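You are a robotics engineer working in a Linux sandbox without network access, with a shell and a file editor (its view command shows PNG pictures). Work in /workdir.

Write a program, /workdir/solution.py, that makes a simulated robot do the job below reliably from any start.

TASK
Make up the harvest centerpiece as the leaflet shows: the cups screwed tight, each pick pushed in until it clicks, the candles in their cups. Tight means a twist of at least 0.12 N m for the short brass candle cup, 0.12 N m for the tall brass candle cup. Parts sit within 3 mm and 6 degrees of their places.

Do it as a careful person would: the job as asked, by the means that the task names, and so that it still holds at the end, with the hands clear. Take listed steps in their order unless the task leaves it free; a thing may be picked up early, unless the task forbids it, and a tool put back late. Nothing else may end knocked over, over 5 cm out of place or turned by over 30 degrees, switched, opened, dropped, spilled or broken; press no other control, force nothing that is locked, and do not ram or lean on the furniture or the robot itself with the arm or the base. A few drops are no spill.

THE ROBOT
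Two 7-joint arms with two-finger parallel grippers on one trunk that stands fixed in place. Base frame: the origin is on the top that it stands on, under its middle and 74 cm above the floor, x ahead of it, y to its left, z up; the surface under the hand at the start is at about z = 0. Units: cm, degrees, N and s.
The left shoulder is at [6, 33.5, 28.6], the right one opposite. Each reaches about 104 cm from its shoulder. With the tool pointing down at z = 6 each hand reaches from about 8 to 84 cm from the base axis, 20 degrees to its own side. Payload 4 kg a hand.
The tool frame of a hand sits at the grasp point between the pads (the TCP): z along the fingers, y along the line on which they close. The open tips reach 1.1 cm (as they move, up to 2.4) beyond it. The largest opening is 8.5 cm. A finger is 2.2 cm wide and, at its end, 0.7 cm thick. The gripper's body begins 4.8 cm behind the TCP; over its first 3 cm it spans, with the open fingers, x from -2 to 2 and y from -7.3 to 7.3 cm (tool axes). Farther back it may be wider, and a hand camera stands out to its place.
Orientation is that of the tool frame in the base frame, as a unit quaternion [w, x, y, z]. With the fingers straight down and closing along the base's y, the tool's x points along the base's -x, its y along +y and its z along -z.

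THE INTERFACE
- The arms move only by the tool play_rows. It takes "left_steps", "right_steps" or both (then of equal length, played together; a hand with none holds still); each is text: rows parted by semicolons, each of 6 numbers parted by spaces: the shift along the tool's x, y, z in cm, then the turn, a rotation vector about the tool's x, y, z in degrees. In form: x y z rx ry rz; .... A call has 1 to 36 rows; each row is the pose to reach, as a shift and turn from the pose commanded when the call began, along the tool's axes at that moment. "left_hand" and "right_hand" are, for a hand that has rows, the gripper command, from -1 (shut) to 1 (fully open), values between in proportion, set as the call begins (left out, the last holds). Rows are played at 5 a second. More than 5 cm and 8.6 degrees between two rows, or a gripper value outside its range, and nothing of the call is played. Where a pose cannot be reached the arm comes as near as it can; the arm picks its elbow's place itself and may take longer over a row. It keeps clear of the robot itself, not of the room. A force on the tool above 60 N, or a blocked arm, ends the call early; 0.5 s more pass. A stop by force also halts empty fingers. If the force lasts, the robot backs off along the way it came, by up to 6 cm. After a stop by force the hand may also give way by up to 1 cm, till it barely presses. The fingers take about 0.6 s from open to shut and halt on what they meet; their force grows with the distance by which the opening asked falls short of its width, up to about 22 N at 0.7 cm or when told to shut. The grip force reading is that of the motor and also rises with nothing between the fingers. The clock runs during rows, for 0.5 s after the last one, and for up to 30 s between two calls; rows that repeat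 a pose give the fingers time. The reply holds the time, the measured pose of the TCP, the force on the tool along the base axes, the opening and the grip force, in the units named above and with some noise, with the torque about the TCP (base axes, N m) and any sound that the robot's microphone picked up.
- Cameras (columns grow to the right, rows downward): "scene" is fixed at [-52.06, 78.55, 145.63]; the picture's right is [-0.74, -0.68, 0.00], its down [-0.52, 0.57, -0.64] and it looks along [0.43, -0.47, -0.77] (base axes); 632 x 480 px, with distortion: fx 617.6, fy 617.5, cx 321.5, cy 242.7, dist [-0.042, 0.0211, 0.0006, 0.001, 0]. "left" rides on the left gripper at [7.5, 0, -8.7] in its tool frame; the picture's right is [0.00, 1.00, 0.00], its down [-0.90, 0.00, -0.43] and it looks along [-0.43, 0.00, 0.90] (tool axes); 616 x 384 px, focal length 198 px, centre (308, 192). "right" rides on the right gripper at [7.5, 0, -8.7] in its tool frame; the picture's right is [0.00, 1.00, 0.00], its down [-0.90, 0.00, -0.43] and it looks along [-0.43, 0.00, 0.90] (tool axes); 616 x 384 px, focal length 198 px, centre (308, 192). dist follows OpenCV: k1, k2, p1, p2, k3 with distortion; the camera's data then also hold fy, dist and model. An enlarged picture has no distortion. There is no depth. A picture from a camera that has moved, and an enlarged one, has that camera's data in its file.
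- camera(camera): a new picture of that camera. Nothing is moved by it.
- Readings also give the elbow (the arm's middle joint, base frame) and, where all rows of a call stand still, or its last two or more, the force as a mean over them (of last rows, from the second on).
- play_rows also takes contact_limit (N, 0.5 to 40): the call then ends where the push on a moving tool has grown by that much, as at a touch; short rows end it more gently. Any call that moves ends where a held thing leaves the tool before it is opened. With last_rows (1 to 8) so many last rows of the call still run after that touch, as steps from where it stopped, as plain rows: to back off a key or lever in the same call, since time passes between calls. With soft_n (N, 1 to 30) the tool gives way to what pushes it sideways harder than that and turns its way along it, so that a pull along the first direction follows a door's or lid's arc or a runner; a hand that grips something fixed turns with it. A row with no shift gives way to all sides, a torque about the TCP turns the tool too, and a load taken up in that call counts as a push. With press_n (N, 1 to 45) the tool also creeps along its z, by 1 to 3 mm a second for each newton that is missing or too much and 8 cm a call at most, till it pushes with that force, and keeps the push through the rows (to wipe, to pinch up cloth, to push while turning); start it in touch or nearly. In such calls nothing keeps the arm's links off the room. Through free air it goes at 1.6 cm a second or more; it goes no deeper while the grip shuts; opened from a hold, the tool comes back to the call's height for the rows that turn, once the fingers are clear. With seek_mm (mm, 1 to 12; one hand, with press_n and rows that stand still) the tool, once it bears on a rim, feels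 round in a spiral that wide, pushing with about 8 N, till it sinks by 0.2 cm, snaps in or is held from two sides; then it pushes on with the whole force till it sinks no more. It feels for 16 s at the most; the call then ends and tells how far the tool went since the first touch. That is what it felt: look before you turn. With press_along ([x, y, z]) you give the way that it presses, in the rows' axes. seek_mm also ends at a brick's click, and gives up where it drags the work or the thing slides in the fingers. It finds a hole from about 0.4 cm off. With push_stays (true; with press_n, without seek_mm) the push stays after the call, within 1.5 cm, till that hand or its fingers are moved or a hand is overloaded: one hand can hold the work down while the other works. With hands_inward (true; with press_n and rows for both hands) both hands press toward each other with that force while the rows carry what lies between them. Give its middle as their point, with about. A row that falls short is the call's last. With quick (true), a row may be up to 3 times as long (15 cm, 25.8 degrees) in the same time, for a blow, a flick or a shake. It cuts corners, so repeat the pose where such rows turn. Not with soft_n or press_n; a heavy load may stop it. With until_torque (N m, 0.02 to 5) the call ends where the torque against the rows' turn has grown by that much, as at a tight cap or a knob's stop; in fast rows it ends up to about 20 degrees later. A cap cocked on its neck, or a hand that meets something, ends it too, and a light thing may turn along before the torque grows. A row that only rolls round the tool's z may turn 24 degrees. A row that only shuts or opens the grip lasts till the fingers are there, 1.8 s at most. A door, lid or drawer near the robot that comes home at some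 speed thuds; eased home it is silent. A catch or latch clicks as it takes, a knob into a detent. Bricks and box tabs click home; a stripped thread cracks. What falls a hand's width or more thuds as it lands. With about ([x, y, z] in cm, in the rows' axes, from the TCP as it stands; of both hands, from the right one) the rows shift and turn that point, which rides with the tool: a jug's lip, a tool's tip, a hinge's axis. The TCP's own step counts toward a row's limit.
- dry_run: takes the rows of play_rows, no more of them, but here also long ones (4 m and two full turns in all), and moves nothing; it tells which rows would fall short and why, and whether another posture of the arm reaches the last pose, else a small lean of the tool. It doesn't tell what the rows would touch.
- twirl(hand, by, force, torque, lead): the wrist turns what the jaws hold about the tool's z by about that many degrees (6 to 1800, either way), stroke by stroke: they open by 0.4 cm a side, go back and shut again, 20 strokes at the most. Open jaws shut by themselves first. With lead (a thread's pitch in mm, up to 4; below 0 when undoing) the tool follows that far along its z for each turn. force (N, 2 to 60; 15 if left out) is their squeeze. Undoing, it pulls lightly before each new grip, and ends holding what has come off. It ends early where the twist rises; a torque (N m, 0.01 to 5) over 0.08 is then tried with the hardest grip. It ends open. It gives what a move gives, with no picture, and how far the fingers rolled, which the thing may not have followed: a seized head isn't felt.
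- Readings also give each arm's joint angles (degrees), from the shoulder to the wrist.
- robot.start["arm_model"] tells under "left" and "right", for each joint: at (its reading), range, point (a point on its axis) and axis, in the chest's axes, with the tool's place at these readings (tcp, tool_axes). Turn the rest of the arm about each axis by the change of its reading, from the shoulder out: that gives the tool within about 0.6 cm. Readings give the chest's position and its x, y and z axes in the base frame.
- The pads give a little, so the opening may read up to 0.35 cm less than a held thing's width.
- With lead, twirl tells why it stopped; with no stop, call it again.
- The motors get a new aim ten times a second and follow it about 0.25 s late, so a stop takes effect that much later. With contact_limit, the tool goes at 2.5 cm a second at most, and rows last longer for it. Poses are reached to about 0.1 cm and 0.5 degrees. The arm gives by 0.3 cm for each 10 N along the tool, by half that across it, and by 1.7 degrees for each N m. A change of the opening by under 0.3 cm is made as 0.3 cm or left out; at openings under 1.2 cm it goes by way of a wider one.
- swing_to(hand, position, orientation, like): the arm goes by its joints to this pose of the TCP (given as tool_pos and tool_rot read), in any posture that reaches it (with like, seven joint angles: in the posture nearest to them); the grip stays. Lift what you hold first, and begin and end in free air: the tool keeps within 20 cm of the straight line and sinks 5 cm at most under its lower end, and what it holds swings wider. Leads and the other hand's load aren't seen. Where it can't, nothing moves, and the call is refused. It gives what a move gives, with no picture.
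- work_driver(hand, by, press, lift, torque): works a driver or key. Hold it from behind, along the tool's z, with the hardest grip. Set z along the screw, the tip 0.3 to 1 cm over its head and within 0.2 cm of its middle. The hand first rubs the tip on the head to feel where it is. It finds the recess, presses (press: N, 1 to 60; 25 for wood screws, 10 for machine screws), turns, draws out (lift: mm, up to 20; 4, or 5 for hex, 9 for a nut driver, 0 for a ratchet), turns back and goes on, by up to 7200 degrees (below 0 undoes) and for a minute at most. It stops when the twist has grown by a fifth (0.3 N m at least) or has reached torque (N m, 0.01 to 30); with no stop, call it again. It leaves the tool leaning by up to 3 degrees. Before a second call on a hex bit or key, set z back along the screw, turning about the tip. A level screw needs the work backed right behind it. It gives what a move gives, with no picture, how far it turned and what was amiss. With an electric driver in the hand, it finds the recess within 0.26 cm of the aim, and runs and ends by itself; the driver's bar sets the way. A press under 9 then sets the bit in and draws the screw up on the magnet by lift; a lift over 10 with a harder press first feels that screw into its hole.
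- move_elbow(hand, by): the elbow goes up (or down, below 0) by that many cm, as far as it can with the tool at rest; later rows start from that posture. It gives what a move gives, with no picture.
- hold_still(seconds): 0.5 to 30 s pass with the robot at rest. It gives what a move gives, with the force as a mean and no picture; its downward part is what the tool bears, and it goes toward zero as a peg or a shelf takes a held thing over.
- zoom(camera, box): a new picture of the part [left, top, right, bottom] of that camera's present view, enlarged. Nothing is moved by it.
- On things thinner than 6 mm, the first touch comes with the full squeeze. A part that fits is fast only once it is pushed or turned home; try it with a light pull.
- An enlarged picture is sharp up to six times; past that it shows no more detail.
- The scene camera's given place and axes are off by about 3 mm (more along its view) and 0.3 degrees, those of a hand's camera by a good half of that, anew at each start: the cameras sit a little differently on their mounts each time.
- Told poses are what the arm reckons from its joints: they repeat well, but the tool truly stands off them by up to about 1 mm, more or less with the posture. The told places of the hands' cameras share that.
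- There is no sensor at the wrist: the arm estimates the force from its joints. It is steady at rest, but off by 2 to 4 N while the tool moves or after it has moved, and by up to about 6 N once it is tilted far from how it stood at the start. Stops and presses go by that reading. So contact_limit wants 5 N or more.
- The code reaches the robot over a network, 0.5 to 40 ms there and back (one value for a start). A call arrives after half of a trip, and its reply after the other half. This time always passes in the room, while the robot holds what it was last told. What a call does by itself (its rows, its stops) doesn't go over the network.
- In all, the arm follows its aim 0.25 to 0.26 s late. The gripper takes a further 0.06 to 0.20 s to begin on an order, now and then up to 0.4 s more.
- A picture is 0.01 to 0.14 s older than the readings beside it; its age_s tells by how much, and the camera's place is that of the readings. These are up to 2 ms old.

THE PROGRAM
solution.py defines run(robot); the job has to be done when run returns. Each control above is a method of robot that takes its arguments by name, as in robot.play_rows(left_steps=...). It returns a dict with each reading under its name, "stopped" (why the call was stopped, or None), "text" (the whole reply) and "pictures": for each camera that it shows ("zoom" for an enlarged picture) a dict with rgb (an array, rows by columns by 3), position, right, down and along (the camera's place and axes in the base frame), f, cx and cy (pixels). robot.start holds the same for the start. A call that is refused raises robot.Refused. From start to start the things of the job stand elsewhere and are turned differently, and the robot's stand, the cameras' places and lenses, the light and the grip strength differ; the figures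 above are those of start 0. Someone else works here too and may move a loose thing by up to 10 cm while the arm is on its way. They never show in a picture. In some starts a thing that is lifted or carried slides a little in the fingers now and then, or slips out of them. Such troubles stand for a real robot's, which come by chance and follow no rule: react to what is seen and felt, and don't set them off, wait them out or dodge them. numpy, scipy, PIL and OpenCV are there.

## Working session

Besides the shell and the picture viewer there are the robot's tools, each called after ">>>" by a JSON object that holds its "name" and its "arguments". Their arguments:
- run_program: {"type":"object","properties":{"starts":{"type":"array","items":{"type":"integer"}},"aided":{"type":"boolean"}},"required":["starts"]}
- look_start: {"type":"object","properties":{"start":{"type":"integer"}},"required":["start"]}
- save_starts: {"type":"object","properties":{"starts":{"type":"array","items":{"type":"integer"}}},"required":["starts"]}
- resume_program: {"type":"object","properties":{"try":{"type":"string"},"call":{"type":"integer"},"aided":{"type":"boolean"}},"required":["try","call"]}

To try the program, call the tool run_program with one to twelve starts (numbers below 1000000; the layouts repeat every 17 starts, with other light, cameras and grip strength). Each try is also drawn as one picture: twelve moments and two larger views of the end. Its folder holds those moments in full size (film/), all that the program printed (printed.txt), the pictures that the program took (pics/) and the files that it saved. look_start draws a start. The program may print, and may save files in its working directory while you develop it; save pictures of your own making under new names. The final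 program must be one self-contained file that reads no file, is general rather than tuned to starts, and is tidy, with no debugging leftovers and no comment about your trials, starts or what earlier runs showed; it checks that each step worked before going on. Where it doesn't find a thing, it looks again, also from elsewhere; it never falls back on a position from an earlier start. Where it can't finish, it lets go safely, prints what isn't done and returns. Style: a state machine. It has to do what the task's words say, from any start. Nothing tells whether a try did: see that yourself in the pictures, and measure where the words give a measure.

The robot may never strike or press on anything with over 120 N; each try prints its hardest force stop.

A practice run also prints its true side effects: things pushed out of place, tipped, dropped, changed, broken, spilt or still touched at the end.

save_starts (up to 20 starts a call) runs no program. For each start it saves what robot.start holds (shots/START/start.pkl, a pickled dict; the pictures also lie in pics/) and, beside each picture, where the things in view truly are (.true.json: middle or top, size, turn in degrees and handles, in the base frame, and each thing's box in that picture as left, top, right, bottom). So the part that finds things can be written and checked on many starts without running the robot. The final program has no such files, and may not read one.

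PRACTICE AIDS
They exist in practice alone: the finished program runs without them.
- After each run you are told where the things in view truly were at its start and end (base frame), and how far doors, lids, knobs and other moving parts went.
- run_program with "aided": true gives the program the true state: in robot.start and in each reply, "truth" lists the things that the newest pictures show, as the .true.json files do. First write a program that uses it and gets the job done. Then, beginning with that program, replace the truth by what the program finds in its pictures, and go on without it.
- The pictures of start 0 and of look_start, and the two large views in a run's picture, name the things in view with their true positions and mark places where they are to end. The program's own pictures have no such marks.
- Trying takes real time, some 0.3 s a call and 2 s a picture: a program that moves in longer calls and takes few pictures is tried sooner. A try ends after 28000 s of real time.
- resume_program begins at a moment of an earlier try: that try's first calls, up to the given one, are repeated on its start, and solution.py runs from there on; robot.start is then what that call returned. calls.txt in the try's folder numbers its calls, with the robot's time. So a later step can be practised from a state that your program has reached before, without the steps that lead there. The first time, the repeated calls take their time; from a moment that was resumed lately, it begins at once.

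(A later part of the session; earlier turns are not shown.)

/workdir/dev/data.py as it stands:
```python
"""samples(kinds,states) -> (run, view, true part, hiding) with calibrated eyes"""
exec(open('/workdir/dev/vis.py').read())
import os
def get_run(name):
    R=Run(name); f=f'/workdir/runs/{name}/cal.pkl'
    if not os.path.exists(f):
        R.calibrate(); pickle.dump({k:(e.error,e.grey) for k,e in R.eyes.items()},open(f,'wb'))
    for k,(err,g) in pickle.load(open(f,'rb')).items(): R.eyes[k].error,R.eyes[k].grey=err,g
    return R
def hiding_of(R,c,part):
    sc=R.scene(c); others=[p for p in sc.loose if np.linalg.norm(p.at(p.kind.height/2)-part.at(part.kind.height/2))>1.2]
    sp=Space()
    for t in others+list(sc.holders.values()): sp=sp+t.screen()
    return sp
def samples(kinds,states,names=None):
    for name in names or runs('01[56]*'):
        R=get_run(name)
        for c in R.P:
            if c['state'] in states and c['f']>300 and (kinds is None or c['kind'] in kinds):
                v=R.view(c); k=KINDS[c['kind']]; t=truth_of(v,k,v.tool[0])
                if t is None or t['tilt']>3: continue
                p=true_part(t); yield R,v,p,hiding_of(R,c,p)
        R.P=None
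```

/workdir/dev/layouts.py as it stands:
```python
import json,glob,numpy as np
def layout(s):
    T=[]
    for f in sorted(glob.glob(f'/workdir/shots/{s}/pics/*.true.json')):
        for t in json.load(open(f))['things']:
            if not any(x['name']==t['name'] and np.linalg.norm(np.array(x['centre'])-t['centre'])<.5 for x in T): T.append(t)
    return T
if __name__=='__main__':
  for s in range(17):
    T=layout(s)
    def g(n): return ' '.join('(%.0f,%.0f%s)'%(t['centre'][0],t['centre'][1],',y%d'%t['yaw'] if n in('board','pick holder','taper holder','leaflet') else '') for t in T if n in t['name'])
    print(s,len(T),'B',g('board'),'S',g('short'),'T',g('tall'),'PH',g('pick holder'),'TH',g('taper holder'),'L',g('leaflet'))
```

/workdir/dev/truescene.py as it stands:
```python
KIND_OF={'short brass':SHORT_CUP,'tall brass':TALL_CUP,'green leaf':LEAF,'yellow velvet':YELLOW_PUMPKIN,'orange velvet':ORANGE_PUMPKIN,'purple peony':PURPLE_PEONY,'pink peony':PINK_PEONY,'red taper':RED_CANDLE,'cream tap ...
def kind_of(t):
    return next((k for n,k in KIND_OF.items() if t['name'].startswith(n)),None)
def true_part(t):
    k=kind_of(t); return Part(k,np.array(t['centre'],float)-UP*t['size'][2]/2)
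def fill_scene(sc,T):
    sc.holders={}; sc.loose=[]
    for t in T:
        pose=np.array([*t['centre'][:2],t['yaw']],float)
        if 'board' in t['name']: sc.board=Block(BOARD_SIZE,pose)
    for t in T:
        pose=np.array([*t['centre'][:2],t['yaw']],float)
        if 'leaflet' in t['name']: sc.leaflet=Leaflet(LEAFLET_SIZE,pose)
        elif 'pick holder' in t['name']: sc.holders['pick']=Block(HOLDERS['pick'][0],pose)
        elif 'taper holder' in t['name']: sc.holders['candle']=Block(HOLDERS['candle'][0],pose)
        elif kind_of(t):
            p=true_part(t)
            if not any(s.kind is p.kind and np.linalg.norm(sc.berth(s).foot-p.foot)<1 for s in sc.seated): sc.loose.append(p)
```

```bash
cd /workdir; cat src/60_plan.py
```

```text
# ---------------------------------------------------------------- choosing how to take and place a part

PARKED = np.array([0, -15, 0, 60, 0, 100, 0.0])
HEADINGS = np.arange(-180, 180, 10.0)
# Angles between the fingers and a part's axis, each with what it costs.
LEANS = {"cup": {0: 0}, "pick": {20: 0, 15: 0.2, 25: 0.3, 30: 0.8, 35: 1.2, 42: 3, 8: 3},
         "candle": {10: 0, 0: 0.3, 18: 0.3, 25: 1, 32: 3}}
HANDOVER_LEANS = {0: 0, 12: 0.5, -12: 0.8, 22: 1, -22: 1.5, 32: 3}
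LYING_LEANS = {45: 0.3, 53: 0, 61: 0.3, 70: 0.8, 80: 1.5, -53: 1, -61: 1, -70: 1.3, -80: 2}
AWKWARD_LEANS = {90: 0, 75: 0.2, -75: 0.2, 60: 0.6, -60: 0.6}
OPEN_BY, LET_GO_BY, HOVER = 2.0, 1.5, 1.8
CRAMPED, DETOUR = 5.5, 2.0


@dataclass
class Stance:
    """A tool pose at a part or a berth, the length of the straight way down to it, and the opening that fits."""
    cost: float = np.inf
    place: np.ndarray = None
    axes: np.ndarray = None
    rise: float = 0.0
    opening: float = 0.0

    @property
    def top(self):
        return self.place + self.rise * UP


@dataclass
class Plan:
    cost: float = np.inf
    seat: Seat = None
    arm: Arm = None
    part: Part = None
    take: Stance = None
    rest: Berth = None          # where the part is stood first, if it can't go straight to its seat
    shove: np.ndarray = None    # how the part is pushed first, if the fingers don't get round it


def cheapest(options):
    return min(options, key=lambda option: option.cost)


def passable(arm, places, axes, space):
    """Which of the tool poses the arm can take with shut fingers."""
    q, room = arm.chain.inverse(places, axes)
    return (room > 1.5) & (clearances(arm.chain, q, space, 0).min(axis=1) > 0.1)


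def best_stance(arm, places, axes, space, opening, rise, sweep=0):
    """Of the tool poses, the one with the most room for the joints and round the arm, there and above."""
    cost = np.zeros(len(places))
    for height in (0, rise / 2, rise):
        q, room = arm.chain.inverse(places + height * UP, axes)
        gaps = clearances(arm.chain, q, space, opening)
        cost += np.exp(-np.maximum(gaps, 0)).sum(axis=1) / 3 + 5 * np.exp(-np.maximum(room, 0) / 6)
        cost[(room < 1.5) | (gaps.min(axis=1) < 0.1)] = np.inf
        if np.isinf(cost).all():
            return Stance()
        for roll in (-sweep, -sweep / 2, sweep / 2, sweep) if sweep and height == 0 else ():
            rolled = q + [0, 0, 0, 0, 0, 0, roll]
            cost += np.exp(-clearances(arm.chain, rolled, space, opening).min(axis=1).clip(-2, 9))
            cost += 2 * (np.abs(rolled[:, 6]) > 172)
    cost += np.abs(q[:, 6] - arm.joints[6]) / 300 + np.maximum(np.abs(q[:, 6]) - 110, 0) / 100
    k = np.argmin(cost)
    return Stance(cost[k], places[k], axes[k], rise, opening)


def grasps(part, lean, anywhere):
    """Tool poses that hold a part at this lean: all round a standing one, from above a lying one.

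    With `anywhere`, a lying one may also be taken somewhat from the side, and a candle all along its length.
    """
    kind = part.kind
    if part.upright:
        axes = upright_frame(part.axis) @ attitude(HEADINGS, lean)
        return np.tile(part.at(kind.grip), (len(axes), 1)), axes
    across = unit(np.cross(UP, part.axis))
    axes = np.column_stack([np.cross(across, part.axis), across, part.axis]) @ attitude(180 * (lean < 0), lean)
    heights = np.arange(2, 13, 1.5) if anywhere and kind.family == "candle" else [kind.grip - 0.6]
    heights, rolls = (a.ravel() for a in np.meshgrid(heights, [0, -10, 10, -20, 20, -30, 30] if anywhere else [0]))
    axes = spin(part.axis, rolls) @ axes
    sink = np.maximum(-axes[:, 2, 2], 0.1)
    tips = finger_reach(kind.width) * sink + np.abs(axes[:, 2, :2]) @ [1.1, kind.width / 2 + 1.2]
    back = np.maximum(tips + 0.2 - kind.radius_at(heights), 0) / sink
    usable = (back < finger_reach(kind.width) - 0.5) | (rolls == 0)
    return (part.at(heights) - back[:, None] * axes[:, :, 2])[usable], axes[usable]


def carried_along(stance, before, after):
    """Move a stance at a part along with that part."""
    turn = upright_frame(before.axis) @ upright_frame(after.axis @ upright_frame(before.axis))
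    turn = turn @ upright_frame(before.axis).T
    stance.place = after.foot + turn @ (stance.place - before.foot)
    stance.axes = turn @ stance.axes


@contextmanager
def imagined(part, foot, axis):
    """Take a part to be somewhere else for a while."""
    pose, part.foot, part.axis = (part.foot, part.axis), foot, axis
    yield
    part.foot, part.axis = pose


class Planner:
    """Picks the arm, the heading and the lean, with the other arm taken to be parked."""

    def __init__(self, arms, scene):
        self.arms, self.scene = arms, scene

    def space(self, arm, without):
        return self.scene.space(without) + body(arm.other.chain, PARKED)

    def taking(self, arm, part, lean, dislike, anywhere=False, open_by=OPEN_BY):
        places, axes = grasps(part, lean, anywhere)
        top = (part.balls() @ [0, 0, 1, 1]).max()
        rise = max(top - places[0, 2] + 3.4, 4.5)
        stance = best_stance(arm, places, axes, self.space(arm, part), part.kind.width + open_by, rise)
        stance.cost += dislike
        return stance

    def placing(self, arm, hold, berth, without=None):
        """The stance that stands a held part in a berth, coming down from above its mouth."""
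        places, axes = hold.standing(berth.foot, attitude(HEADINGS, hold.lean))
        rise = max(berth.mouth + HOVER - berth.foot[2], berth.foot[2] + hold.kind.height - places[0, 2] + 3)
        space = self.space(arm, without)
        if space.distance(berth.foot + (berth.mouth - berth.foot[2] + 1.5) * UP) < 0.5:
            return Stance()
        return best_stance(arm, places, axes, space, hold.kind.width + LET_GO_BY, rise, 100 * berth.threaded)

    def pushing(self, seat):
        """The arm and the stance for a push on the top of a seated part with shut fingers."""
        options = []
        for lean in (0, 10, 20):
            axes = attitude(HEADINGS, lean)
            places = self.scene.placed(seat).at(seat.kind.height) - finger_reach(0) * axes[:, :, 2]
            for arm in self.arms:
                stance = best_stance(arm, places, axes, self.space(arm, seat), 0, 4)
                options.append(Plan(stance.cost + lean / 5, seat, arm, take=stance))
        return cheapest(options)

    def direct(self, part, seat):
        best = Plan(seat=seat)
        if part.upright or part.kind.family != "cup":
            for arm in self.arms:
                for lean, dislike in (LEANS[part.kind.family] if part.upright else LYING_LEANS).items():
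                    take = self.taking(arm, part, lean, dislike)
                    if take.cost < best.cost:
                        put = self.placing(arm, Hold.of(part, take.place, take.axes), self.scene.berth(seat), part)
                        best = cheapest([best, Plan(take.cost + put.cost, seat, arm, part, take)])
        return best

    def table_spots(self, near, without=None):
        """Places on the table between the arms with room round them, the best first."""
        grid = plane(np.arange(8, 40, 2.0), np.arange(-22, 23, 2.0)).reshape(-1, 3)
        space = self.scene.space(without)
        room = Space(space.rods, space.boxes).distance(grid + 2 * UP)
        reach = np.min([np.linalg.norm((grid - arm.chain.shoulder)[:, :2], axis=1) for arm in self.arms], axis=0)
        worth = np.minimum(room, 9) + np.minimum(reach, 29) / 2 - np.linalg.norm(grid - near, axis=1) / 12
        spots = []
        for k in np.argsort(-worth):
            if room[k] > 4 and len(spots) < 8 and all(np.linalg.norm(grid[k] - spot) > 4.5 for spot in spots):
                spots.append(grid[k])
        return [Berth(spot, 1.0) for spot in spots]

    def rests(self, kind, near, without=None):
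        """Where a part can stand for a while: a cup on the table, any other in its holder."""
        return self.table_spots(near, without) if kind.family == "cup" else self.scene.free_slots(kind.family)

    def resting(self, arm, hold, berths):
        """The berth in which the held part is stood most easily, and the stance for it."""
        options = [(berth, self.placing(arm, hold, berth)) for berth in berths]
        return min(options, key=lambda option: option[1].cost, default=(None, Stance()))

    def roundabout(self, part, seat):
        """Stand the part somewhere else, from where an arm can take it straight to its seat."""
        best = Plan(seat=seat)
        takes = [(arm, self.taking(arm, part, lean, dislike)) for arm in self.arms
                 for lean, dislike in (HANDOVER_LEANS if part.upright else LYING_LEANS).items()]
        takes = sorted((t for t in takes if np.isfinite(t[1].cost)), key=lambda t: t[1].cost)[:6]
        for berth in self.rests(part.kind, part.foot, part) if takes else ():
            with imagined(part, berth.foot, UP):
                onward = self.direct(part, seat).cost + DETOUR
            for arm, take in takes:
                if onward + take.cost < best.cost:
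                    put = self.placing(arm, Hold.of(part, take.place, take.axes), berth, part)
                    best = cheapest([best, Plan(onward + take.cost + put.cost, seat, arm, part, take, berth)])
        return best

    def easiest(self, pairs):
        """The cheapest plan that brings one of the parts to the seat that it is paired with."""
        best = cheapest([Plan()] + [self.direct(part, seat) for part, seat in pairs])
        if best.cost > CRAMPED:
            best = cheapest([best] + [self.roundabout(part, seat) for part, seat in pairs
                                      if (part.kind.family == "cup" or not part.upright or np.isinf(best.cost))
                                      and not self.scene.berth(seat).holds(part)])
        return best

    def retrieving(self, part, seat):
        """Take a part that lies awkwardly in any way that there is room for."""
        takes = [(arm, self.taking(arm, part, lean, dislike + OPEN_BY - open_by, True, open_by)) for arm in self.arms
                 for lean, dislike in AWKWARD_LEANS.items() for open_by in (OPEN_BY, OPEN_BY / 2)]
        return cheapest(Plan(take.cost, seat, arm, part, take) for arm, take in takes)

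    def putting_down(self, arm, hold):
        """Lay a held part on the open table, pointing so that a hand can stand it up; failing that, stand it there."""
        kind, space, spots, options = hold.kind, self.space(arm, None), self.table_spots(arm.place), [Stance()]
        for spot in spots:
            for axes in attitude(HEADINGS[::3], hold.lean - np.copysign(90, hold.lean)):
                axis = axes @ hold.axis
                laid = Part(kind, spot.foot + kind.radius * UP - axis * kind.height / 2, axis)
                if space.distance(laid.balls()[:, :3] + 3 * UP).min() > kind.radius + 2:
                    place = laid.foot - axes @ hold.foot + UP
                    options.append(best_stance(arm, place[None], axes[None], space, kind.width + OPEN_BY, 4))
                    options[-1].cost += min(self.taking(other, laid, 53, 0).cost for other in self.arms)
        return cheapest(options) if np.isfinite(cheapest(options).cost) else self.resting(arm, hold, spots)[1]

    def shoving(self, arm, part, shove):
        """The stance behind a lying part from which shut fingers can push it along."""
        way, space = unit(shove), self.space(arm, part)
        behind = part.middle - 0.3 * UP - np.outer(np.arange(0, 12, 0.2), way)
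        tips = behind[np.argmax(part.screen().distance(behind) > 1.8)] + np.outer([-0.7, 0, 0.7], np.cross(UP, way))
        axes = np.concatenate([attitude(HEADINGS[::3], lean) for lean in (0, 20, -20, 40, -40)])
        places = (tips[:, None] - finger_reach(0) * axes[:, :, 2]).reshape(-1, 3)
        axes = np.tile(axes, (len(tips), 1, 1))
        clear = passable(arm, places, axes, part.screen())
        for share in (0.25, 0.5, 0.75, 1):
            clear &= passable(arm, places + share * shove, axes, space)
        return best_stance(arm, places[clear], axes[clear], space, 0, 6) if clear.any() else Stance()

    def nudging(self, part, seat):
        """The shortest push over the table after which the fingers get round a lying part."""
        balls, space, best = part.balls(), self.scene.space(part), Plan(seat=seat)
        for length in (5, 9, 14, 20):
            for way in spin(UP, np.arange(0, 360, 45)) @ unit(part.axis * [1, 1, 0]):
                gaps = space.distance(balls[:, :3] + np.linspace(0, length, 21)[:, None, None] * way) - balls[:, 3]
                if gaps.min() < min(gaps[0].min(), 0) - 0.4 or (part.middle + length * way)[0] < 0:
                    continue
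                with imagined(part, part.foot + length * way, part.axis):
                    onward = self.retrieving(part, seat).cost
                for arm in self.arms if onward < best.cost else ():
                    shove = (length + 1) * way
                    start = self.shoving(arm, part, shove)
                    best = cheapest([best, Plan(start.cost + onward, seat, arm, part, start, shove=shove)])
            if np.isfinite(best.cost):
                break
        return best

    def plans(self, seats):
        """Plans to fill one of the seats, in the order in which they are preferred."""
        pairs = [(part, seat) for seat in seats for part in self.scene.loose if part.kind is seat.kind]
        fallen = [(part, seat) for part, seat in pairs if not part.upright]
        yield self.easiest([(part, seat) for part, seat in pairs if self.scene.berth(seat).holds(part)])
        yield self.easiest(fallen)
        yield from (self.retrieving(part, seat) for part, seat in fallen)
        yield self.easiest([(part, seat) for part, seat in pairs if part.upright])
        yield from (self.nudging(part, seat) for part, seat in fallen)

    def choose(self, seats):
        return next((plan for plan in self.plans(seats) if np.isfinite(plan.cost)), Plan(seat=seats[0]))
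```

```bash
cd /workdir; cat src/20_kin.py src/30_arm.py
```

```text
# ---------------------------------------------------------------- kinematics and clearance

class Chain:
    """Kinematics of one arm, for many postures at once."""

    def __init__(self, model, chest):
        self.readings = np.array(model["at"], float)
        self.limits = np.array(model["range"], float)
        self.points = np.array(model["point"], float) + chest
        self.axes = unit(model["axis"])
        self.tcp = np.array(model["tcp"], float) + chest
        self.tool = Rotation.from_matrix(np.array(model["tool_axes"], float).T).as_matrix()
        self.shoulder = np.array([*self.points[0, :2], self.points[1, 2]])
        self.upper = np.linalg.norm(self.points[3] - self.points[1])
        self.fore = np.linalg.norm(self.points[5] - self.points[3])
        self.hand = np.linalg.norm(self.tcp - self.points[5])
        self.sense = np.sign(self.axes[0, 2])

    def forward(self, q):
        """TCP places, tool axes, joint places and joint axes."""
        q = np.atleast_2d(q)
        turn, shift = np.tile(np.eye(3), (len(q), 1, 1)), np.zeros((len(q), 3))
        points, axes = np.empty((len(q), 7, 3)), np.empty((len(q), 7, 3))
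        for i in range(7):
            points[:, i] = turn @ self.points[i] + shift
            axes[:, i] = turn @ self.axes[i]
            turn = turn @ spin(self.axes[i], q[:, i] - self.readings[i])
            shift = points[:, i] - turn @ self.points[i]
        return turn @ self.tcp + shift, turn @ self.tool, points, axes

    def inverse(self, place, axes):
        """Elbow-up postures for the poses, and by how many degrees each stays inside its limits."""
        place, axes = np.reshape(place, (-1, 3)), np.reshape(axes, (-1, 3, 3))
        wrist = place - self.hand * axes[:, :, 2] - self.shoulder
        span = np.linalg.norm(wrist, axis=1)
        a, b = self.upper, self.fore
        bend = np.degrees(np.arccos(np.clip((span ** 2 - a * a - b * b) / (2 * a * b), -1, 0.999)))
        rise = np.degrees(np.arccos(np.clip((span ** 2 + a * a - b * b) / (2 * a * span), -1, 1)))
        bearing = np.degrees(np.arctan2(wrist[:, 1], wrist[:, 0]))
        pitch = np.degrees(np.arccos(wrist[:, 2] / span)) - rise
        forearm = spin(UP, bearing) @ spin([0, 1, 0], pitch + bend)
        rest = forearm.transpose(0, 2, 1) @ axes @ spin(UP, 180)
        q = np.stack([self.sense * bearing, pitch, 0 * span, bend,
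                      -self.sense * np.degrees(np.arctan2(rest[:, 1, 2], rest[:, 0, 2])),
                      np.degrees(np.arccos(np.clip(rest[:, 2, 2], -1, 1))),
                      -self.sense * np.degrees(np.arctan2(rest[:, 2, 1], -rest[:, 2, 0]))], axis=1)
        free = [0, 1, 3, 4, 5, 6]
        for _ in range(5):
            tcp, tool, points, hinges = self.forward(q)
            twist = Rotation.from_matrix(axes @ tool.transpose(0, 2, 1)).as_rotvec()
            error = np.concatenate([(place - tcp) / 30, twist], axis=1)
            jac = np.concatenate([np.cross(hinges, tcp[:, None] - points) / 30, hinges], axis=2)[:, free]
            step = np.linalg.solve(jac @ jac.transpose(0, 2, 1) + 1e-5 * np.eye(6), jac @ error[..., None])
            q[:, free] += np.degrees(np.clip(step[..., 0], -0.2, 0.2))
        q = (q + 180) % 360 - 180
        room = np.minimum(q - self.limits[:, 0], self.limits[:, 1] - q).min(axis=1)
        room = np.minimum(room, np.minimum(q[:, 3] - 8, q[:, 5] - 8))
        return q, np.where(np.linalg.norm(error, axis=1) < 2e-3, room, -99.0)

    def spheres(self, q, opening=8.5, load=()):
        """Balls that cover the hand, its load, the forearm and the upper arm: centres and radii."""
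        tcp, tool, points, _ = self.forward(q)
        balls = np.array(hand_balls(opening) + list(load))
        along = np.linspace(0, 1, 8)[None, :, None]
        centres = [tcp[:, None] + np.einsum("nij,sj->nsi", tool, balls[:, :3]),
                   points[:, 5:6] + along * (points[:, 3:4] - points[:, 5:6]),
                   points[:, 3:4] + along[:, 1:] * (points[:, 1:2] - points[:, 3:4])]
        radii = [balls[:, 3], [5.3, 4.3, 4.3, 4.3, 4.4, 4.6, 5.2, 6.3], [5.6, 5, 5, 5, 5, 5.6, 6.2]]
        return np.concatenate(centres, axis=1), np.concatenate(radii)


def finger_reach(opening):
    """How far the finger tips stand beyond the TCP."""
    return 2.45 - 1.35 * (opening / 8.5) ** 2.5


def hand_balls(opening):
    """The gripper, its camera and the wrist as balls (x, y, z, radius) in the tool frame."""
    tip, half = finger_reach(opening), opening / 2
    balls = [(0, 0, z, 4.0) for z in (-12.5, -16, -20, -24, -27)]
    balls += [(0, 0, -6.9, 2.1), (-4.6, 0, -9, 1.7), (-4.6, 0, -11, 1.7), (8, 0, -9.7, 2), (5.3, 0, -11.5, 1)]
    balls += [(5.5, y, -14.8, 2.1) for y in (-3, 0, 3)]
    for s in (-1, 1):
        balls += [(x, s * (half + 0.6), tip - back, 0.7) for x in (-0.5, 0.5) for back in (0.6, 1.7, 2.9)]
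        balls += [(x, s * (half + 0.8), tip - 4.5, 1.0) for x in (-1, 1)]
        balls += [(0, s * (half + 2.0), tip - 5.2, 1.4), (0, s * (half / 2 + 4.1), tip / 2 - 6.4, 1.5),
                  (0, s * 5.8, -7.9, 1.6), (0, s * 2.4, -7, 2.1)]
    return balls


class Space:
    """What an arm has to keep clear of: rods, boxes and the flat bounds of the work place."""

    def __init__(self, rods=(), boxes=(), bounds=()):
        self.rods, self.boxes, self.bounds = list(rods), list(boxes), list(bounds)

    def __add__(self, other):
        return Space(self.rods + other.rods, self.boxes + other.boxes, self.bounds + other.bounds)

    def distance(self, points):
        nearest = np.full(points.shape[:-1], 99.0)
        for a, b, radius in self.rods:
            nearest = np.minimum(nearest, rod_distance(points, np.asarray(a), np.asarray(b)) - radius)
        for centre, axes, half in self.boxes:
            out = np.abs((points - centre) @ axes) - half
            gap = np.linalg.norm(np.maximum(out, 0), axis=-1) + np.minimum(out.max(axis=-1), 0)
            nearest = np.minimum(nearest, gap)
        for normal, offset in self.bounds:
            nearest = np.minimum(nearest, points @ np.asarray(normal, float) - offset)
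        return nearest

    def crossed(self, origin, points):
        """Which of the straight lines from the origin to the points pass through a rod or a box."""
        ways = points - origin
        hit = np.zeros(len(points), bool)
        for a, b, radius in self.rods:
            for centre in np.linspace(a, b, int(np.linalg.norm(np.subtract(b, a)) / radius * 1.5) + 2):
                hit |= rod_distance(centre, origin, points) < radius
        for centre, axes, half in self.boxes:
            start, local = (origin - centre) @ axes, ways @ axes + 1e-9
            low, high = (-half - start) / local, (half - start) / local
            enter, leave = np.minimum(low, high).max(axis=1), np.maximum(low, high).min(axis=1)
            hit |= (enter < leave) & (enter < 0.995) & (leave > 0)
        return hit


def rod_distance(points, a, b):
    way, rel = b - a, points - a
    share = np.clip((rel * way).sum(axis=-1) / ((way * way).sum(axis=-1) + 1e-9), 0, 1)
    return np.linalg.norm(rel - share[..., None] * way, axis=-1)


# The robot's own parts are drawn 1 cm too large, since it keeps that far from itself.
POST = Space(rods=[((-0.5, 0, 10), (-16.4, 0, 73), 2.8), ((-16.4, 0, 73), (-13, 0, 97), 8.0),
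                   ((0, 0, -1), (0, 0, 0), 5.6), ((0, 0, 0), (0, 0, 7), 4.4)],
             boxes=[(np.array([-1.8, 0, 9.1]), np.eye(3), np.array([10.2, 3.2, 2.1]))])


def column(chain):
    """The part of an arm that never moves out of the way."""
    return Space(rods=[(chain.shoulder * [1, 1, 0], chain.shoulder - [0, 0, 3], 5.8),
                       (chain.shoulder, chain.shoulder, 7.2)])


def body(chain, q):
    """A resting arm as an obstacle."""
    tcp, tool, points, _ = (a[0] for a in chain.forward(q))
    return column(chain) + Space(rods=[
        (points[1], points[3], 6.4), (points[3], points[3], 7.4), (points[3], points[5], 5.8),
        (points[5], tcp - 6 * tool[:, 2], 6.0), (tcp + tool @ [0, -4, -3], tcp + tool @ [0, 4, -3], 5.5),
        (tcp + tool @ [6, 0, -11], tcp + tool @ [5, 0, -14], 6.0)])


def clearances(chain, q, space, opening=8.5, load=()):
    """For each posture, the gap of each ball to the space and to the arm's own column and upper arm."""
    centres, radii = chain.spheres(q, opening, load)
    gaps = space.distance(centres)
    outer = centres[:, :-14]
    own = np.minimum(column(chain).distance(outer), rod_distance(outer, centres[:, -8:-7], centres[:, -1:]) - 6.0)
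    gaps[:, :-14] = np.minimum(gaps[:, :-14], own)
    return gaps - radii


# ---------------------------------------------------------------- moving an arm

CLIMB = 7


class Router:
    """Finds a way for an arm's joints round all obstacles, by growing a tree from each end."""
    MARGIN = 2.5
    WEIGHTS = np.array([2, 2, 1, 2, 1, 1, 0.5])
    dice = np.random.default_rng(0)

    def __init__(self, arm, goal, space):
        self.arm, self.space, self.ends = arm, space, np.array([arm.joints, goal])
        self.end_gaps = arm.gaps(self.ends, space) - 0.15

    def clear(self, starts, stops):
        """Which straight legs keep their distance; near the ends they may be as close as the ends are."""
        starts, stops = np.broadcast_arrays(np.atleast_2d(starts), np.atleast_2d(stops))
        ok = np.ones(len(starts), bool)
        for spacing in (12, 1.0):
            if ok.any():
                count = int(np.abs((stops - starts)[ok] * self.WEIGHTS / 2).max() / spacing) + 3
                q = np.linspace(starts[ok], stops[ok], count, axis=1)
                away = np.abs(q[:, :, None] - self.ends)[..., :6].max(axis=-1)
                need = np.minimum((self.end_gaps + 0.06 * away).min(axis=-1), self.MARGIN)
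                ok[ok] = (self.arm.gaps(q.reshape(-1, 7), self.space).reshape(need.shape) >= need).all(axis=1)
        return ok

    def nearest(self, nodes, postures):
        return np.argmin(np.linalg.norm((postures[:, None] - nodes) * self.WEIGHTS, axis=2), axis=1)

    def grow(self, tree, spread):
        """Add branches of random lengths to a tree, a list of paths from its root, and return them."""
        tips, limits = np.array([path[-1] for path in tree]), self.arm.chain.limits
        aims = self.ends[0] + self.dice.random((48, 1)) * (self.ends[1] - self.ends[0])
        aims += spread * self.dice.normal(size=(48, 7)) * [1, 0.8, 0, 1, 0.5, 1, 1.5]
        aims = np.clip(aims, limits[:, 0] + 7, limits[:, 1] - 3)
        stems = self.nearest(tips, aims)
        way = aims - tips[stems]
        aims = tips[stems] + way * np.minimum(1, self.dice.uniform(3, 25, (48, 1)) / np.abs(way).max(axis=1)[:, None])
        branches = [tree[k] + [aim] for k, aim, ok in zip(stems, aims, self.clear(tips[stems], aims)) if ok]
        tree += branches
        return branches

    def shortened(self, path):
        stops, k = [], 0
        while k < len(path) - 1:
            k += 1 + max(np.flatnonzero(self.clear(path[k], path[k + 1:])), default=0)
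            stops.append(path[k])
        return stops

    def find(self):
        """The postures to pass, the goal last; each leg is a straight line of the joints."""
        if self.clear(*self.ends)[0]:
            return [self.ends[1]]
        trees = [[[self.ends[0]]], [[self.ends[1]]]]
        for turn in range(70):
            branches, other = self.grow(trees[turn % 2], 12 + turn / 2), trees[1 - turn % 2]
            if branches:
                tips, far = np.array([path[-1] for path in branches]), np.array([path[-1] for path in other])
                mates = self.nearest(far, tips)
                paths = [np.array(path + other[k][::-1])[::-1 if turn % 2 else 1]
                         for path, k, ok in zip(branches, mates, self.clear(tips, far[mates])) if ok]
                if paths:
                    return self.shortened(min(paths, key=lambda p: np.abs(np.diff(p, axis=0) * self.WEIGHTS).sum()))
        raise Trouble(f"no clear way for the {self.arm.side} arm")


class Arm:
    """One arm with its gripper: readings, short straight moves and planned swings."""

    def __init__(self, robot, side, readings):
        self.robot, self.side, self.readings = robot, side, readings
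        self.chain = Chain(robot.start["arm_model"][side], np.array(robot.start["chest position"], float))
        self.other, self.load, self.clicked = None, (), False

    @classmethod
    def pair(cls, robot):
        readings = dict(robot.start)
        left, right = cls(robot, "left", readings), cls(robot, "right", readings)
        left.other, right.other = right, left
        return left, right

    def read(self, name):
        return np.array(self.readings[f"{self.side}_{name}"], float)

    @property
    def place(self):
        return self.read("tool_pos")

    @property
    def axes(self):
        return Rotation.from_quat(np.roll(self.read("tool_rot"), -1)).as_matrix()

    @property
    def joints(self):
        return self.read("joint angles")

    @property
    def opening(self):
        return float(self.read("width"))

    def call(self, control, **arguments):
        try:
            reply = getattr(self.robot, control)(**arguments)
        except self.robot.Refused as refusal:
            raise Refusal(f"{control} of the {self.side} arm was refused: {refusal}") from None
        self.readings.update({k: v for k, v in reply.items() if k.startswith(("left_", "right_"))})
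        self.clicked |= any(line.startswith("heard") and ("snap" in line or "click" in line)
                            for line in reply["text"].splitlines())
        return reply

    def rows(self, place, axes, step, rest):
        """The straight way to a pose as rows for play_rows, with `rest` rows that stand still."""
        shift = self.axes.T @ (place - self.place)
        turn = Rotation.from_matrix(self.axes.T @ axes).as_rotvec(degrees=True)
        count = int(np.clip(np.ceil(max(np.linalg.norm(shift) / step, np.linalg.norm(turn) / 5)), 1, 36 - rest))
        shares = list(np.arange(1, count + 1) / count) + [1.0] * rest
        return "; ".join(" ".join(f"{v:.3f}" for v in s * np.r_[shift, turn]) for s in shares)

    def move(self, place=None, axes=None, step=2.0, rest=1, opening=None, **options):
        place = self.place if place is None else np.asarray(place, float)
        axes = self.axes if axes is None else axes
        options[f"{self.side}_steps"] = self.rows(place, axes, step, rest)
        if opening is not None:
            options[f"{self.side}_hand"] = float(np.clip(opening / 4.26 - 1, -1, 1))
        return self.call("play_rows", **options)

    def go(self, place, axes=None, within=0.3, step=2.0, **options):
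        """Move through free air and make sure that the pose was reached."""
        axes = self.axes if axes is None else axes
        for _ in range(3):
            reply = self.move(place, axes, step, **options)
            if reply["stopped"]:
                raise Trouble(reply["stopped"])
            if np.linalg.norm(self.place - place) <= within:
                return
        if np.linalg.norm(self.place - place) > 0.3:
            raise Trouble(f"the {self.side} arm falls short of {np.round(place, 1)}")

    def fingers(self, opening):
        return self.move(opening=opening, rest=4)

    def gaps(self, q, space):
        return clearances(self.chain, q, space, self.opening, self.load).min(axis=1)

    def headroom(self, place, axes, space):
        """How far the tool can go straight up from a pose near the table, at most CLIMB."""
        heights = np.arange(CLIMB + 1 if place[2] < 25 else 1)
        q, room = self.chain.inverse(place + np.outer(heights, UP), np.tile(axes, (len(heights), 1, 1)))
        gaps = self.gaps(q, space)
        return np.cumprod(((room > 1.5) & (gaps > min(gaps[0] - 0.1, 1.5)))[1:]).sum()

    def swing(self, goal, space):
        """Rise clear of the table, then go to a posture by the joints, round everything in the space."""
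        climb = self.headroom(self.place, self.axes, space)
        if climb:
            self.go(self.place + climb * UP, within=0.5)
        for stop in Router(self, np.asarray(goal, float), space).find():
            self.leg(stop)

    def reach(self, place, axes, space):
        """Go to a pose near the table, the last of the way straight down."""
        above = place + self.headroom(place, axes, space) * UP
        self.swing(self.chain.inverse(above, axes)[0][0], space)
        self.go(place, axes, step=1.5, contact_limit=15)

    def leg(self, goal):
        """A straight line of the joints, in halves where the robot won't take it at one stroke."""
        start, reply = self.joints, None
        length = np.abs(goal - start).max()
        if length < 0.5:
            return
        way, tools = self.chain.forward(np.linspace(start, goal, 20))[:2]
        if rod_distance(way, way[0], way[-1]).max() < 10 and way[[0, -1], 2].min() - way[:, 2].min() < 3:
            with suppress(Refusal):
                reply = self.call("swing_to", hand=self.side, position=way[-1].tolist(), like=goal.tolist(),
                                  orientation=np.roll(Rotation.from_matrix(tools[-1]).as_quat(), 1).tolist())
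        if reply is None and length < 6:
            reply = self.move(way[-1], tools[-1], step=1)
        if reply is None:
            self.leg((start + goal) / 2)
            self.leg(goal)
        elif reply["stopped"]:
            raise Trouble(reply["stopped"])
```

```bash
cd /workdir; cat dev/replay.py dev/evalmiss.py dev/truesight.py dev/build.sh; cat /tmp/s65.py
```

```text
"""helpers: surveys of a run as lists of views"""
exec(open('/workdir/dev/data.py').read())
cv2.setNumThreads(1)
def surveys(R):
    out=[]; cur=[]
    for c in R.P:
        if c['state'] in('survey','survey.overview') and len(cur)<12: cur.append(c)
        elif cur:
            out.append(cur); cur=[c] if c['state'] in('survey','survey.overview') else []
    return out+[cur]*bool(cur)
"""evalmiss.py run... : from the logs, true standing parts in holders/table that a survey did not list"""
import sys,re,glob,pickle,numpy as np
for name in sys.argv[1:]:
    n=0; out=[]; cnt=0
    for l in open(f'/workdir/runs/{name}/log.txt',errors='ignore'):
        if l[0].isdigit(): n=int(l.split()[0])
        elif l.startswith('VIS read_table') and 'FAILED' not in l:
            cnt+=1; found=[(k,np.array(eval(p))) for k,p in re.findall(r"\('([a-z ]+)', (\[[^\]]*\])",l)]
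            try: c=pickle.load(open(f'/workdir/runs/{name}/p{n:04d}.pkl','rb'))
            except OSError: continue
            for t in c['all']:
                if any(w in t['name'] for w in('holder','board','leaflet')) or t['tilt']>5: continue
                z=t['centre'][2]; home={'cream':7.4,'red t':7.4,'short':2.1,'tall ':3.3,'green':5.2,'orang':4.3,'yello':4.3,'pink ':4.0,'purpl':4.0}[t['name'][:5]]
                if abs(z-home)<.09 and not any(np.linalg.norm(p-t['centre'])<1.5 for k,p in found): out.append(f"{n}:{t['name'][:5].strip()}")
    print(name,cnt,'surveys; missed',' '.join(out[:25]),len(out))


# ================= DEV ONLY: sight by truth (for the fake robot)
class Sight:
    def __init__(s,arms,scene): s.arms,s.scene=arms,scene; s.cal=set()
    def zoom(s,arm): return arm.call('zoom',camera=arm.side,box=[0,0,1,1])
    def overview(s,arm): s.zoom(arm); return []
    def read_table(s,views,in_hand): fill_scene(s.scene,[t for t in s.spy.T if t['tilt']<20])
    def calibrated(s,arm): return arm.side in s.cal
    def board_view(s,arm): return s.zoom(arm)
    def calibrate(s,arm,views): s.cal.add(arm.side)
    def near(s,rep,kind,p):
        c=[t for t in rep['truth'] if kind_of(t) is kind]
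        return min(c,key=lambda t:np.linalg.norm(t['centre']-p)) if c else None
    def locate(s,arm,part):
        p=part.at(part.kind.height/2); part.foot=true_part(s.near(s.zoom(arm),part.kind,p)).foot
    def held(s,arm,hold,d): return hold
    def measure_board(s,arm,seat,hold): pass
    def confirm(s,arm,seat):
        p=s.scene.placed(seat).at(seat.kind.height/2); t=s.near(s.zoom(arm),seat.kind,p)
        if t is None or np.linalg.norm(t['centre']-p)>.45: print('BAD SEAT',seat.kind.name,t and (np.round(t['centre']-p,1),t['tilt']))
#!/bin/bash
# build.sh true|dev|final
cd /workdir
case $1 in
true) cat src/[1-4]*.py dev/truescene.py dev/truesight.py src/[6-9]*.py dev/spy.py > solution.py;;
dev) cat src/*.py dev/truescene.py dev/spy.py $2 > solution.py;;
final) cat src/*.py > solution.py;;
esac
python3 -c "import ast;ast.parse(open('solution.py').read())" && wc -l solution.py
exec(open('/workdir/dev/replay.py').read())
name,n=sys.argv[1],int(sys.argv[2]); R=get_run(name); P=[s for s in surveys(R) if s[-1]['n']==n][0]; R.P=None
V=[R.view(c) for c in P]; true=R.scene(P[-1]); sc=Scene(); sc.leaflet=true.leaflet; sc.board=true.board; S=Survey(V,sc); S.find_blocks()
print({k:(h.pose.round(1).tolist(),true.holders[k].pose.tolist()) for k,h in sc.holders.items()})
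for k in (RED_CANDLE,CREAM_CANDLE): print(k.name,[(round(float(s),2),p.foot.round(1).tolist()) for s,p in S.standing(k)])
p=[p for p in true.loose if p.kind is RED_CANDLE][0]; print([(round(float(filling([v],p)),2),int(v.sees(p.at(np.linspace(2,13,6))).sum())) for v in V])
```

```bash
cd /workdir; cat dev/data.py dev/evalsurvey.py; ls runs; df -h /workdir | tail -1
```

```text
"""samples(kinds,states) -> (run, view, true part, hiding) with calibrated eyes"""
exec(open('/workdir/dev/vis.py').read())
import os
def get_run(name):
    R=Run(name); f=f'/workdir/runs/{name}/cal.pkl'
    if not os.path.exists(f):
        R.calibrate(); pickle.dump({k:(e.error,e.grey) for k,e in R.eyes.items()},open(f,'wb'))
    for k,(err,g) in pickle.load(open(f,'rb')).items(): R.eyes[k].error,R.eyes[k].grey=err,g
    return R
def hiding_of(R,c,part):
    sc=R.scene(c); others=[p for p in sc.loose if np.linalg.norm(p.at(p.kind.height/2)-part.at(part.kind.height/2))>1.2]
    sp=Space()
    for t in others+list(sc.holders.values()): sp=sp+t.screen()
    return sp
def samples(kinds,states,names=None):
    for name in names or runs('01[56]*'):
        R=get_run(name)
        for c in R.P:
            if c['state'] in states and c['f']>300 and (kinds is None or c['kind'] in kinds):
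                v=R.view(c); k=KINDS[c['kind']]; t=truth_of(v,k,v.tool[0])
                if t is None or t['tilt']>3: continue
                p=true_part(t); yield R,v,p,hiding_of(R,c,p)
        R.P=None
"""evalsurvey.py runs-pattern [v]: every survey in those runs vs truth"""
exec(open('/workdir/dev/replay.py').read())
verbose=len(sys.argv)>2
for name in runs(sys.argv[1]):
    R=get_run(name); SS=[s for s in surveys(R) if len(s)>=8]; R.P=None
    for k,P in enumerate(SS[:4]):
        V=[R.view(c) for c in P]; c=P[-1]; true=Scene(); true.seated=[SEATS[i] for i in c['seated'] or []]; true.board=R.scene(c).board
        fill_scene(true,c['all']); sc=Scene(); sc.seated=list(true.seated); t0=time.time()
        if k: sc.leaflet=true.leaflet; sc.board=Block(BOARD_SIZE,true.board.pose.copy())
        for e in R.eyes.values(): e.calibrated=k>0
        S=Survey(V,sc); S.find_blocks(); t1=time.time()
        log=[]
        def wrap(fn):
            def g(kind):
                for r in fn(kind): log.append(r); yield r
            return g
        S.standing,S.lying=wrap(S.standing),wrap(S.lying); S.find_parts([KINDS[c['hold'][0]]] if c['hold'] else [])
        blocks=[np.abs(((a.pose-b.pose)+90)%180-90).round(1).tolist() for a,b in [(sc.board,true.board)]+[(sc.holders.get(f_) or Block(0,np.zeros(3)),true.holders[f_]) for f_ in true.holders]]
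        def err(p): return min([np.linalg.norm(p.at(p.kind.height/2)-t['centre']) for t in c['all'] if kind_of(t) is p.kind]+[99])
        print(name,k,len(P),'blk %.1f %.1f'%(np.max(np.array(blocks)[:,:2]),np.max(np.array(blocks)[:,2])),'seated %d/%d'%(len(sc.seated),len(true.seated)),'loose %d/%d'%(len(sc.loose),len(true.loose)),'maxerr %.1f'%max([err(p) for p in sc.loose]+[0]),'t %.0f %.0f'%(t1-t0,time.time()-t1),flush=True)
        for p in sc.loose:
            if not p.upright: print('    LYING',p.kind.name,p.at(p.kind.height/2).round(1),p.axis.round(2),[(t['centre'],t['tilt'],t['yaw']) for t in c['all'] if kind_of(t) is p.kind])
        good=sorted((round(float(s),2),p.kind.name[:5]) for s,p in log if err(p)<1.5); bad=sorted(((round(float(s),2),p.kind.name[:5]+('' if p.upright else '-')) for s,p in log if err(p)>=1.5),reverse=True)
        print('     true',good[:3],'false',bad[:3],'candles',[round(float(S.shows(sc.placed(s))[0]),2) for s in true.seated if s.kind.family=='candle'])
002_start0
003_start1
004_start0
005_start0
006_start0
007_start0
008_start0
009_start0
010_start0
011_start0
012_start0
012_start17
013_start0
014_start1
014_start10
014_start11
014_start13
014_start2
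014_start5
015_start1
015_start10
015_start13
015_start5
016_start20
016_start21
016_start23
016_start24
016_start25
016_start26
017_start21
018_start0
018_start21
018_start25
018_start26
019_start27
019_start28
019_start29
019_start32
020_start35
020_start36
020_start37
020_start39
020_start40
020_start41
020_start47
020_start48
020_start50
021_start51
021_start52
021_start53
021_start54
021_start55
021_start56
021_start57
021_start58
021_start59
021_start60
022_start60
023_start61
023_start62
023_start63
023_start64
023_start65
023_start66
/dev/vda        252G  6.3G   75G   8% /
```

```bash
cd /workdir; cat dev/fake.py; cat dev/meddle.py; cat /tmp/plans.py
```

```text
"""Kinematic stand-in robot for logic tests: python3 dev/fake.py 0 1 2"""
import sys,pickle,time,glob,os,copy
sys.path.insert(0,'/workdir/dev')
files=sorted(glob.glob('/workdir/src/[1-4]*.py'))+['/workdir/dev/truescene.py','/workdir/dev/truesight.py']+sorted(glob.glob('/workdir/src/[6-9]*.py'))+['/workdir/dev/spy.py']
for f in files: exec(compile(open(f).read(),f,'exec'))
from layouts import layout
def full_layout(n):
    T=layout(n); ph=[t for t in T if 'pick holder' in t['name']][0]
    for name,loc in (('purple peony pick',(3.4,-6.8)),('pink peony pick',(-3.4,-6.8))):
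        if not any(t['name']==name for t in T):
            c=np.array(ph['centre'])+spin(UP,ph['yaw'])@[*loc,2.6]; T.append(dict(name=name,centre=c.tolist(),size=[4.3,4.3,7.2],yaw=0,tilt=0))
    if sum('short' in t['name'] for t in T)<2: T.append(dict(name='short brass candle cup',centre=[3,-14,2.1],size=[3,3,4.2],yaw=0,tilt=0))
    return T
class Fake:
    class Refused(Exception): pass
    def __init__(s,n):
        s.start=pickle.load(open(f'/workdir/shots/{n}/start.pkl','rb')); s.T=full_layout(n); s.start['truth']=s.T
        s.ch={k:Chain(s.start['arm_model'][k],np.array(s.start['chest position'])) for k in('left','right')}
        s.q={k:np.array(s.start[k+'_joint angles']) for k in s.ch}; s.w={k:8.52 for k in s.ch}; s.held={}; s.t=0; s.tw=0
        s.pose={k:[a[0] for a in s.ch[k].forward(s.q[k])[:2]] for k in s.ch}
    def rep(s,text='',**kw):
        r=dict(stopped=None,text=text,time_s=round(s.t,1),pictures={'zoom':dict(rgb=np.zeros((2,2,3),np.uint8))})
        for k in s.ch:
            p,R=s.pose[k]
            if k in s.held: t,rel=s.held[k]; t['centre']=(p+R@rel).round(2).tolist()
            r.update({k+'_tool_pos':p,k+'_tool_rot':np.roll(Rotation.from_matrix(R).as_quat(),1),k+'_joint angles':s.q[k],k+'_width':s.w[k],k+'_contact_force':[0,0,0]})
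        r['truth']=copy.deepcopy(s.T); r.update(kw); return r
    def camera(s,**k): return s.rep()
    zoom=camera
    def swing_to(s,hand,position,orientation,like):
        s.t+=.7+np.abs(np.array(like)-s.q[hand]).max()/20; s.q[hand]=np.array(like); s.pose[hand]=[a[0] for a in s.ch[hand].forward(s.q[hand])[:2]]; return s.rep()
    def twirl(s,hand,**k):
        s.tw+=1; s.w[hand]=4.2
        if hand in s.held: s.pose[hand][0]=s.pose[hand][0]-.3*UP; s.rep(); del s.held[hand]; s.t+=100; return s.rep(stopped='twist',**{'fingers rolled':1075})
        return s.rep(stopped='twist',**{'fingers rolled':5})
    def play_rows(s,**k):
        h='left' if 'left_steps' in k else 'right'; rows=np.array([r.split() for r in k[h+'_steps'].split(';')],float); s.t+=.5+len(rows)/5
        d=np.diff(np.vstack([np.zeros(6),rows]),axis=0)
        if np.linalg.norm(d[:,:3],axis=1).max()>5 or np.linalg.norm(d[:,3:],axis=1).max()>8.6 or len(rows)>36: raise s.Refused('rows')
        p,R=s.pose[h]
        if h+'_hand' in k:
            w=(k[h+'_hand']+1)*4.26
            if w<.1:
                c=[t for t in s.T if kind_of(t) and np.linalg.norm(np.array(t['centre'][:2])-p[:2])<1]
                c.sort(key=lambda t:-t['centre'][2])
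                if c: s.held[h]=(c[0],R.T@(c[0]['centre']-p)); w=kind_of(c[0]).width
            else: s.held.pop(h,None)
            s.w[h]=w
        p2,R2=p+R@rows[-1,:3],R@Rotation.from_rotvec(rows[-1,3:],degrees=True).as_matrix()
        if np.abs(rows).max()>0:
            q,room=s.ch[h].inverse(p2,R2)
            if room[0]>-5 or abs(s.q[h][2])>1:
                s.pose[h]=[p2,R2]
                if abs(s.q[h][2])<1: s.q[h]=q[0]
        text=''
        if 'press_n' in k and h in s.held and kind_of(s.held[h][0]).family=='pick' and k['press_n']==10: s.pose[h][0]=s.pose[h][0]-.55*UP; text='heard: snap'
        return s.rep(text)
if __name__=='__main__':
    for n in map(int,sys.argv[1:]):
        os.makedirs(f'/tmp/fake{n}',exist_ok=True); os.chdir(f'/tmp/fake{n}')
        rb=Fake(n); print('start',n,end=' '); run(rb); print('  sim time %.0f'%rb.t,flush=True)

# DEV: deliberate troubles.  PLANS: start -> list of (what, kind name, nth time, argument)
import os,re
def meddle(spy,job):
    m=re.search(r'start(\d+)',os.getcwd()); key=int(m.group(1)) if m else None
    todo=[list(p) for p in PLANS.get(key,[])]; spy.log('MEDDLE plan',key,os.getcwd(),todo)
    def due(what):
        k=job.plan.seat.kind.name if job.plan.seat else ''
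        for p in todo:
            if p[0]==what and p[1] in k and p[2]>0:
                p[2]-=1
                if p[2]==0: spy.log('MEDDLE',p); return p[3]
    def drop():
        arm=job.arm; arm.move(opening=job.hold.kind.width+1.2,rest=5); arm.move(opening=0,rest=6); raise Trouble('MEDDLE: the thing left the tool')
    def before(name,fn):
        plain=getattr(job,name)
        def state(): return fn() or plain()
        setattr(job,name,state)
    def carry():
        if due('droplift') is not None: drop()
        share=due('dropcarry')
        if share is not None:
            arm=job.arm; put=job.planner.placing(arm,job.hold,job.berth); job.park(arm.other)
            q=arm.chain.inverse(put.top+6*UP,put.axes)[0][0]; arm.go(arm.place+arm.headroom(arm.place,arm.axes,job.space(arm))*UP,within=1)
            arm.swing(arm.joints+share*(q-arm.joints),job.space(arm)); drop()
    before('carry',carry)
    def aim():
        if due('dropaim') is not None: drop()
        d=due('board')
        if d is not None: job.scene.board.pose=job.scene.board.pose+d
    before('aim',aim)
    def enter():
        d=due('offset')
        if d is not None:
            across=unit(np.cross(job.put.axes[:,1],UP)); d=d[0]*across+d[1]*np.cross(UP,across); job.put.place=job.put.place+d
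            job.hold.foot=job.hold.foot-job.put.axes.T@d
        if due('letgo') is not None: job.fumbles=9; raise Trouble('MEDDLE: will not go in')
        if due('regrip') is not None: job.fumbles=2; raise Trouble('MEDDLE: will not go in')
    before('enter',enter)
    def grasp():
        d=due('graspoff')
        if d is not None: job.plan.take.place=job.plan.take.place+job.plan.take.axes@[d,0,0]
        d=due('graspblind')
        if d is not None:
            v=job.plan.take.axes@[d,0,0]; job.plan.take.place=job.plan.take.place+v; job.plan.part.foot=job.plan.part.foot+v
    before('grasp',grasp)
    def click():
        if due('noclick') is not None: job.press(4); job.release(); return State.PUSH
        if due('halfin') is not None: job.press(4); job.release(); return State.CHECK
    before('click',click)
    def screw():
        by=due('unscrew')
        if by is not None:
            job.press(5); job.arm.call('twirl',hand=job.arm.side,by=by,force=20,torque=TWIST,lead=PITCH); raise Trouble('MEDDLE: not tight')
    before('screw',screw)
    globals()['TRIES_IN_ALL']=200
    pl=job.planner; plain_choose=pl.choose
    def choose(seats):
        fallen=[(p,s) for s in seats for p in job.scene.loose if p.kind is s.kind and not p.upright]; plan=None
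        if fallen:
            job.plan=Plan(seat=fallen[0][1])
            if due('forcenudge') is not None: plan=pl.nudging(*fallen[0])
            elif due('forcelay') is not None: plan=pl.retrieving(*fallen[0])
        if plan is None or np.isinf(plan.cost): plan=plain_choose(seats)
        if fallen and plan.take is not None: spy.log('PLAN',plan.part.kind.name,plan.arm.side,'cost %.1f'%plan.cost,'z',plan.take.axes[:,2].round(2),'y',plan.take.axes[:,1].round(2),'open',plan.take.opening,'rest',plan.rest is not None,'shove',plan.shove)
        return plan
    pl.choose=choose
BOARDS=[[22.5, -1.6], [23.7, 19.1], [21.3, 20.1], [15.6, 9.3], [23.0, 19.6], [18.6, 23.2], [20.1, 19.1], [22.6, 22.2], [23.9, 14.9], [23.2, 18.3], [16.5, -0.7], [22.0, 23.4], [24.0, 21.6], [21.6, 22.2], [24.2, 20.6], [22.8, 18.6], [24.4, 19.8]]
PLANS={
61:[('dropcarry','short',1,0.0),('forcelay','short',1,0),('dropcarry','leaf',1,0.5),('forcenudge','leaf',1,0),('dropcarry','pink',1,0.3),('dropcarry','red',1,0.4),('forcenudge','red',1,0)],
62:[('dropcarry','tall',1,0.3),('forcenudge','tall',1,0),('dropcarry','yellow',1,0.0),('dropcarry','purple',1,0.45),('forcelay','purple',1,0),('dropcarry','cream',1,0.0)],
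63:[('dropcarry','short',2,0.6),('dropcarry','leaf',2,0.0),('dropcarry','orange',1,0.55),('forcelay','orange',1,0),('dropcarry','cream',2,0.3),('forcelay','cream',1,0)],
64:[('dropcarry','tall',1,0.0),('forcelay','tall',1,0),('dropcarry','leaf',1,0.3),('forcelay','leaf',1,0),('dropcarry','purple',1,0.0),('droplift','red',1,0)],
65:[('dropcarry','short',1,0.25),('forcenudge','short',1,0),('droplift','orange',1,0),('dropcarry','pink',1,0.6),('forcenudge','pink',1,0),('dropcarry','cream',1,0.6)],
66:[('dropcarry','tall',1,0.8),('dropcarry','yellow',1,0.4),('dropcarry','pink',1,0.0),('dropcarry','red',1,0.0)],
}
```

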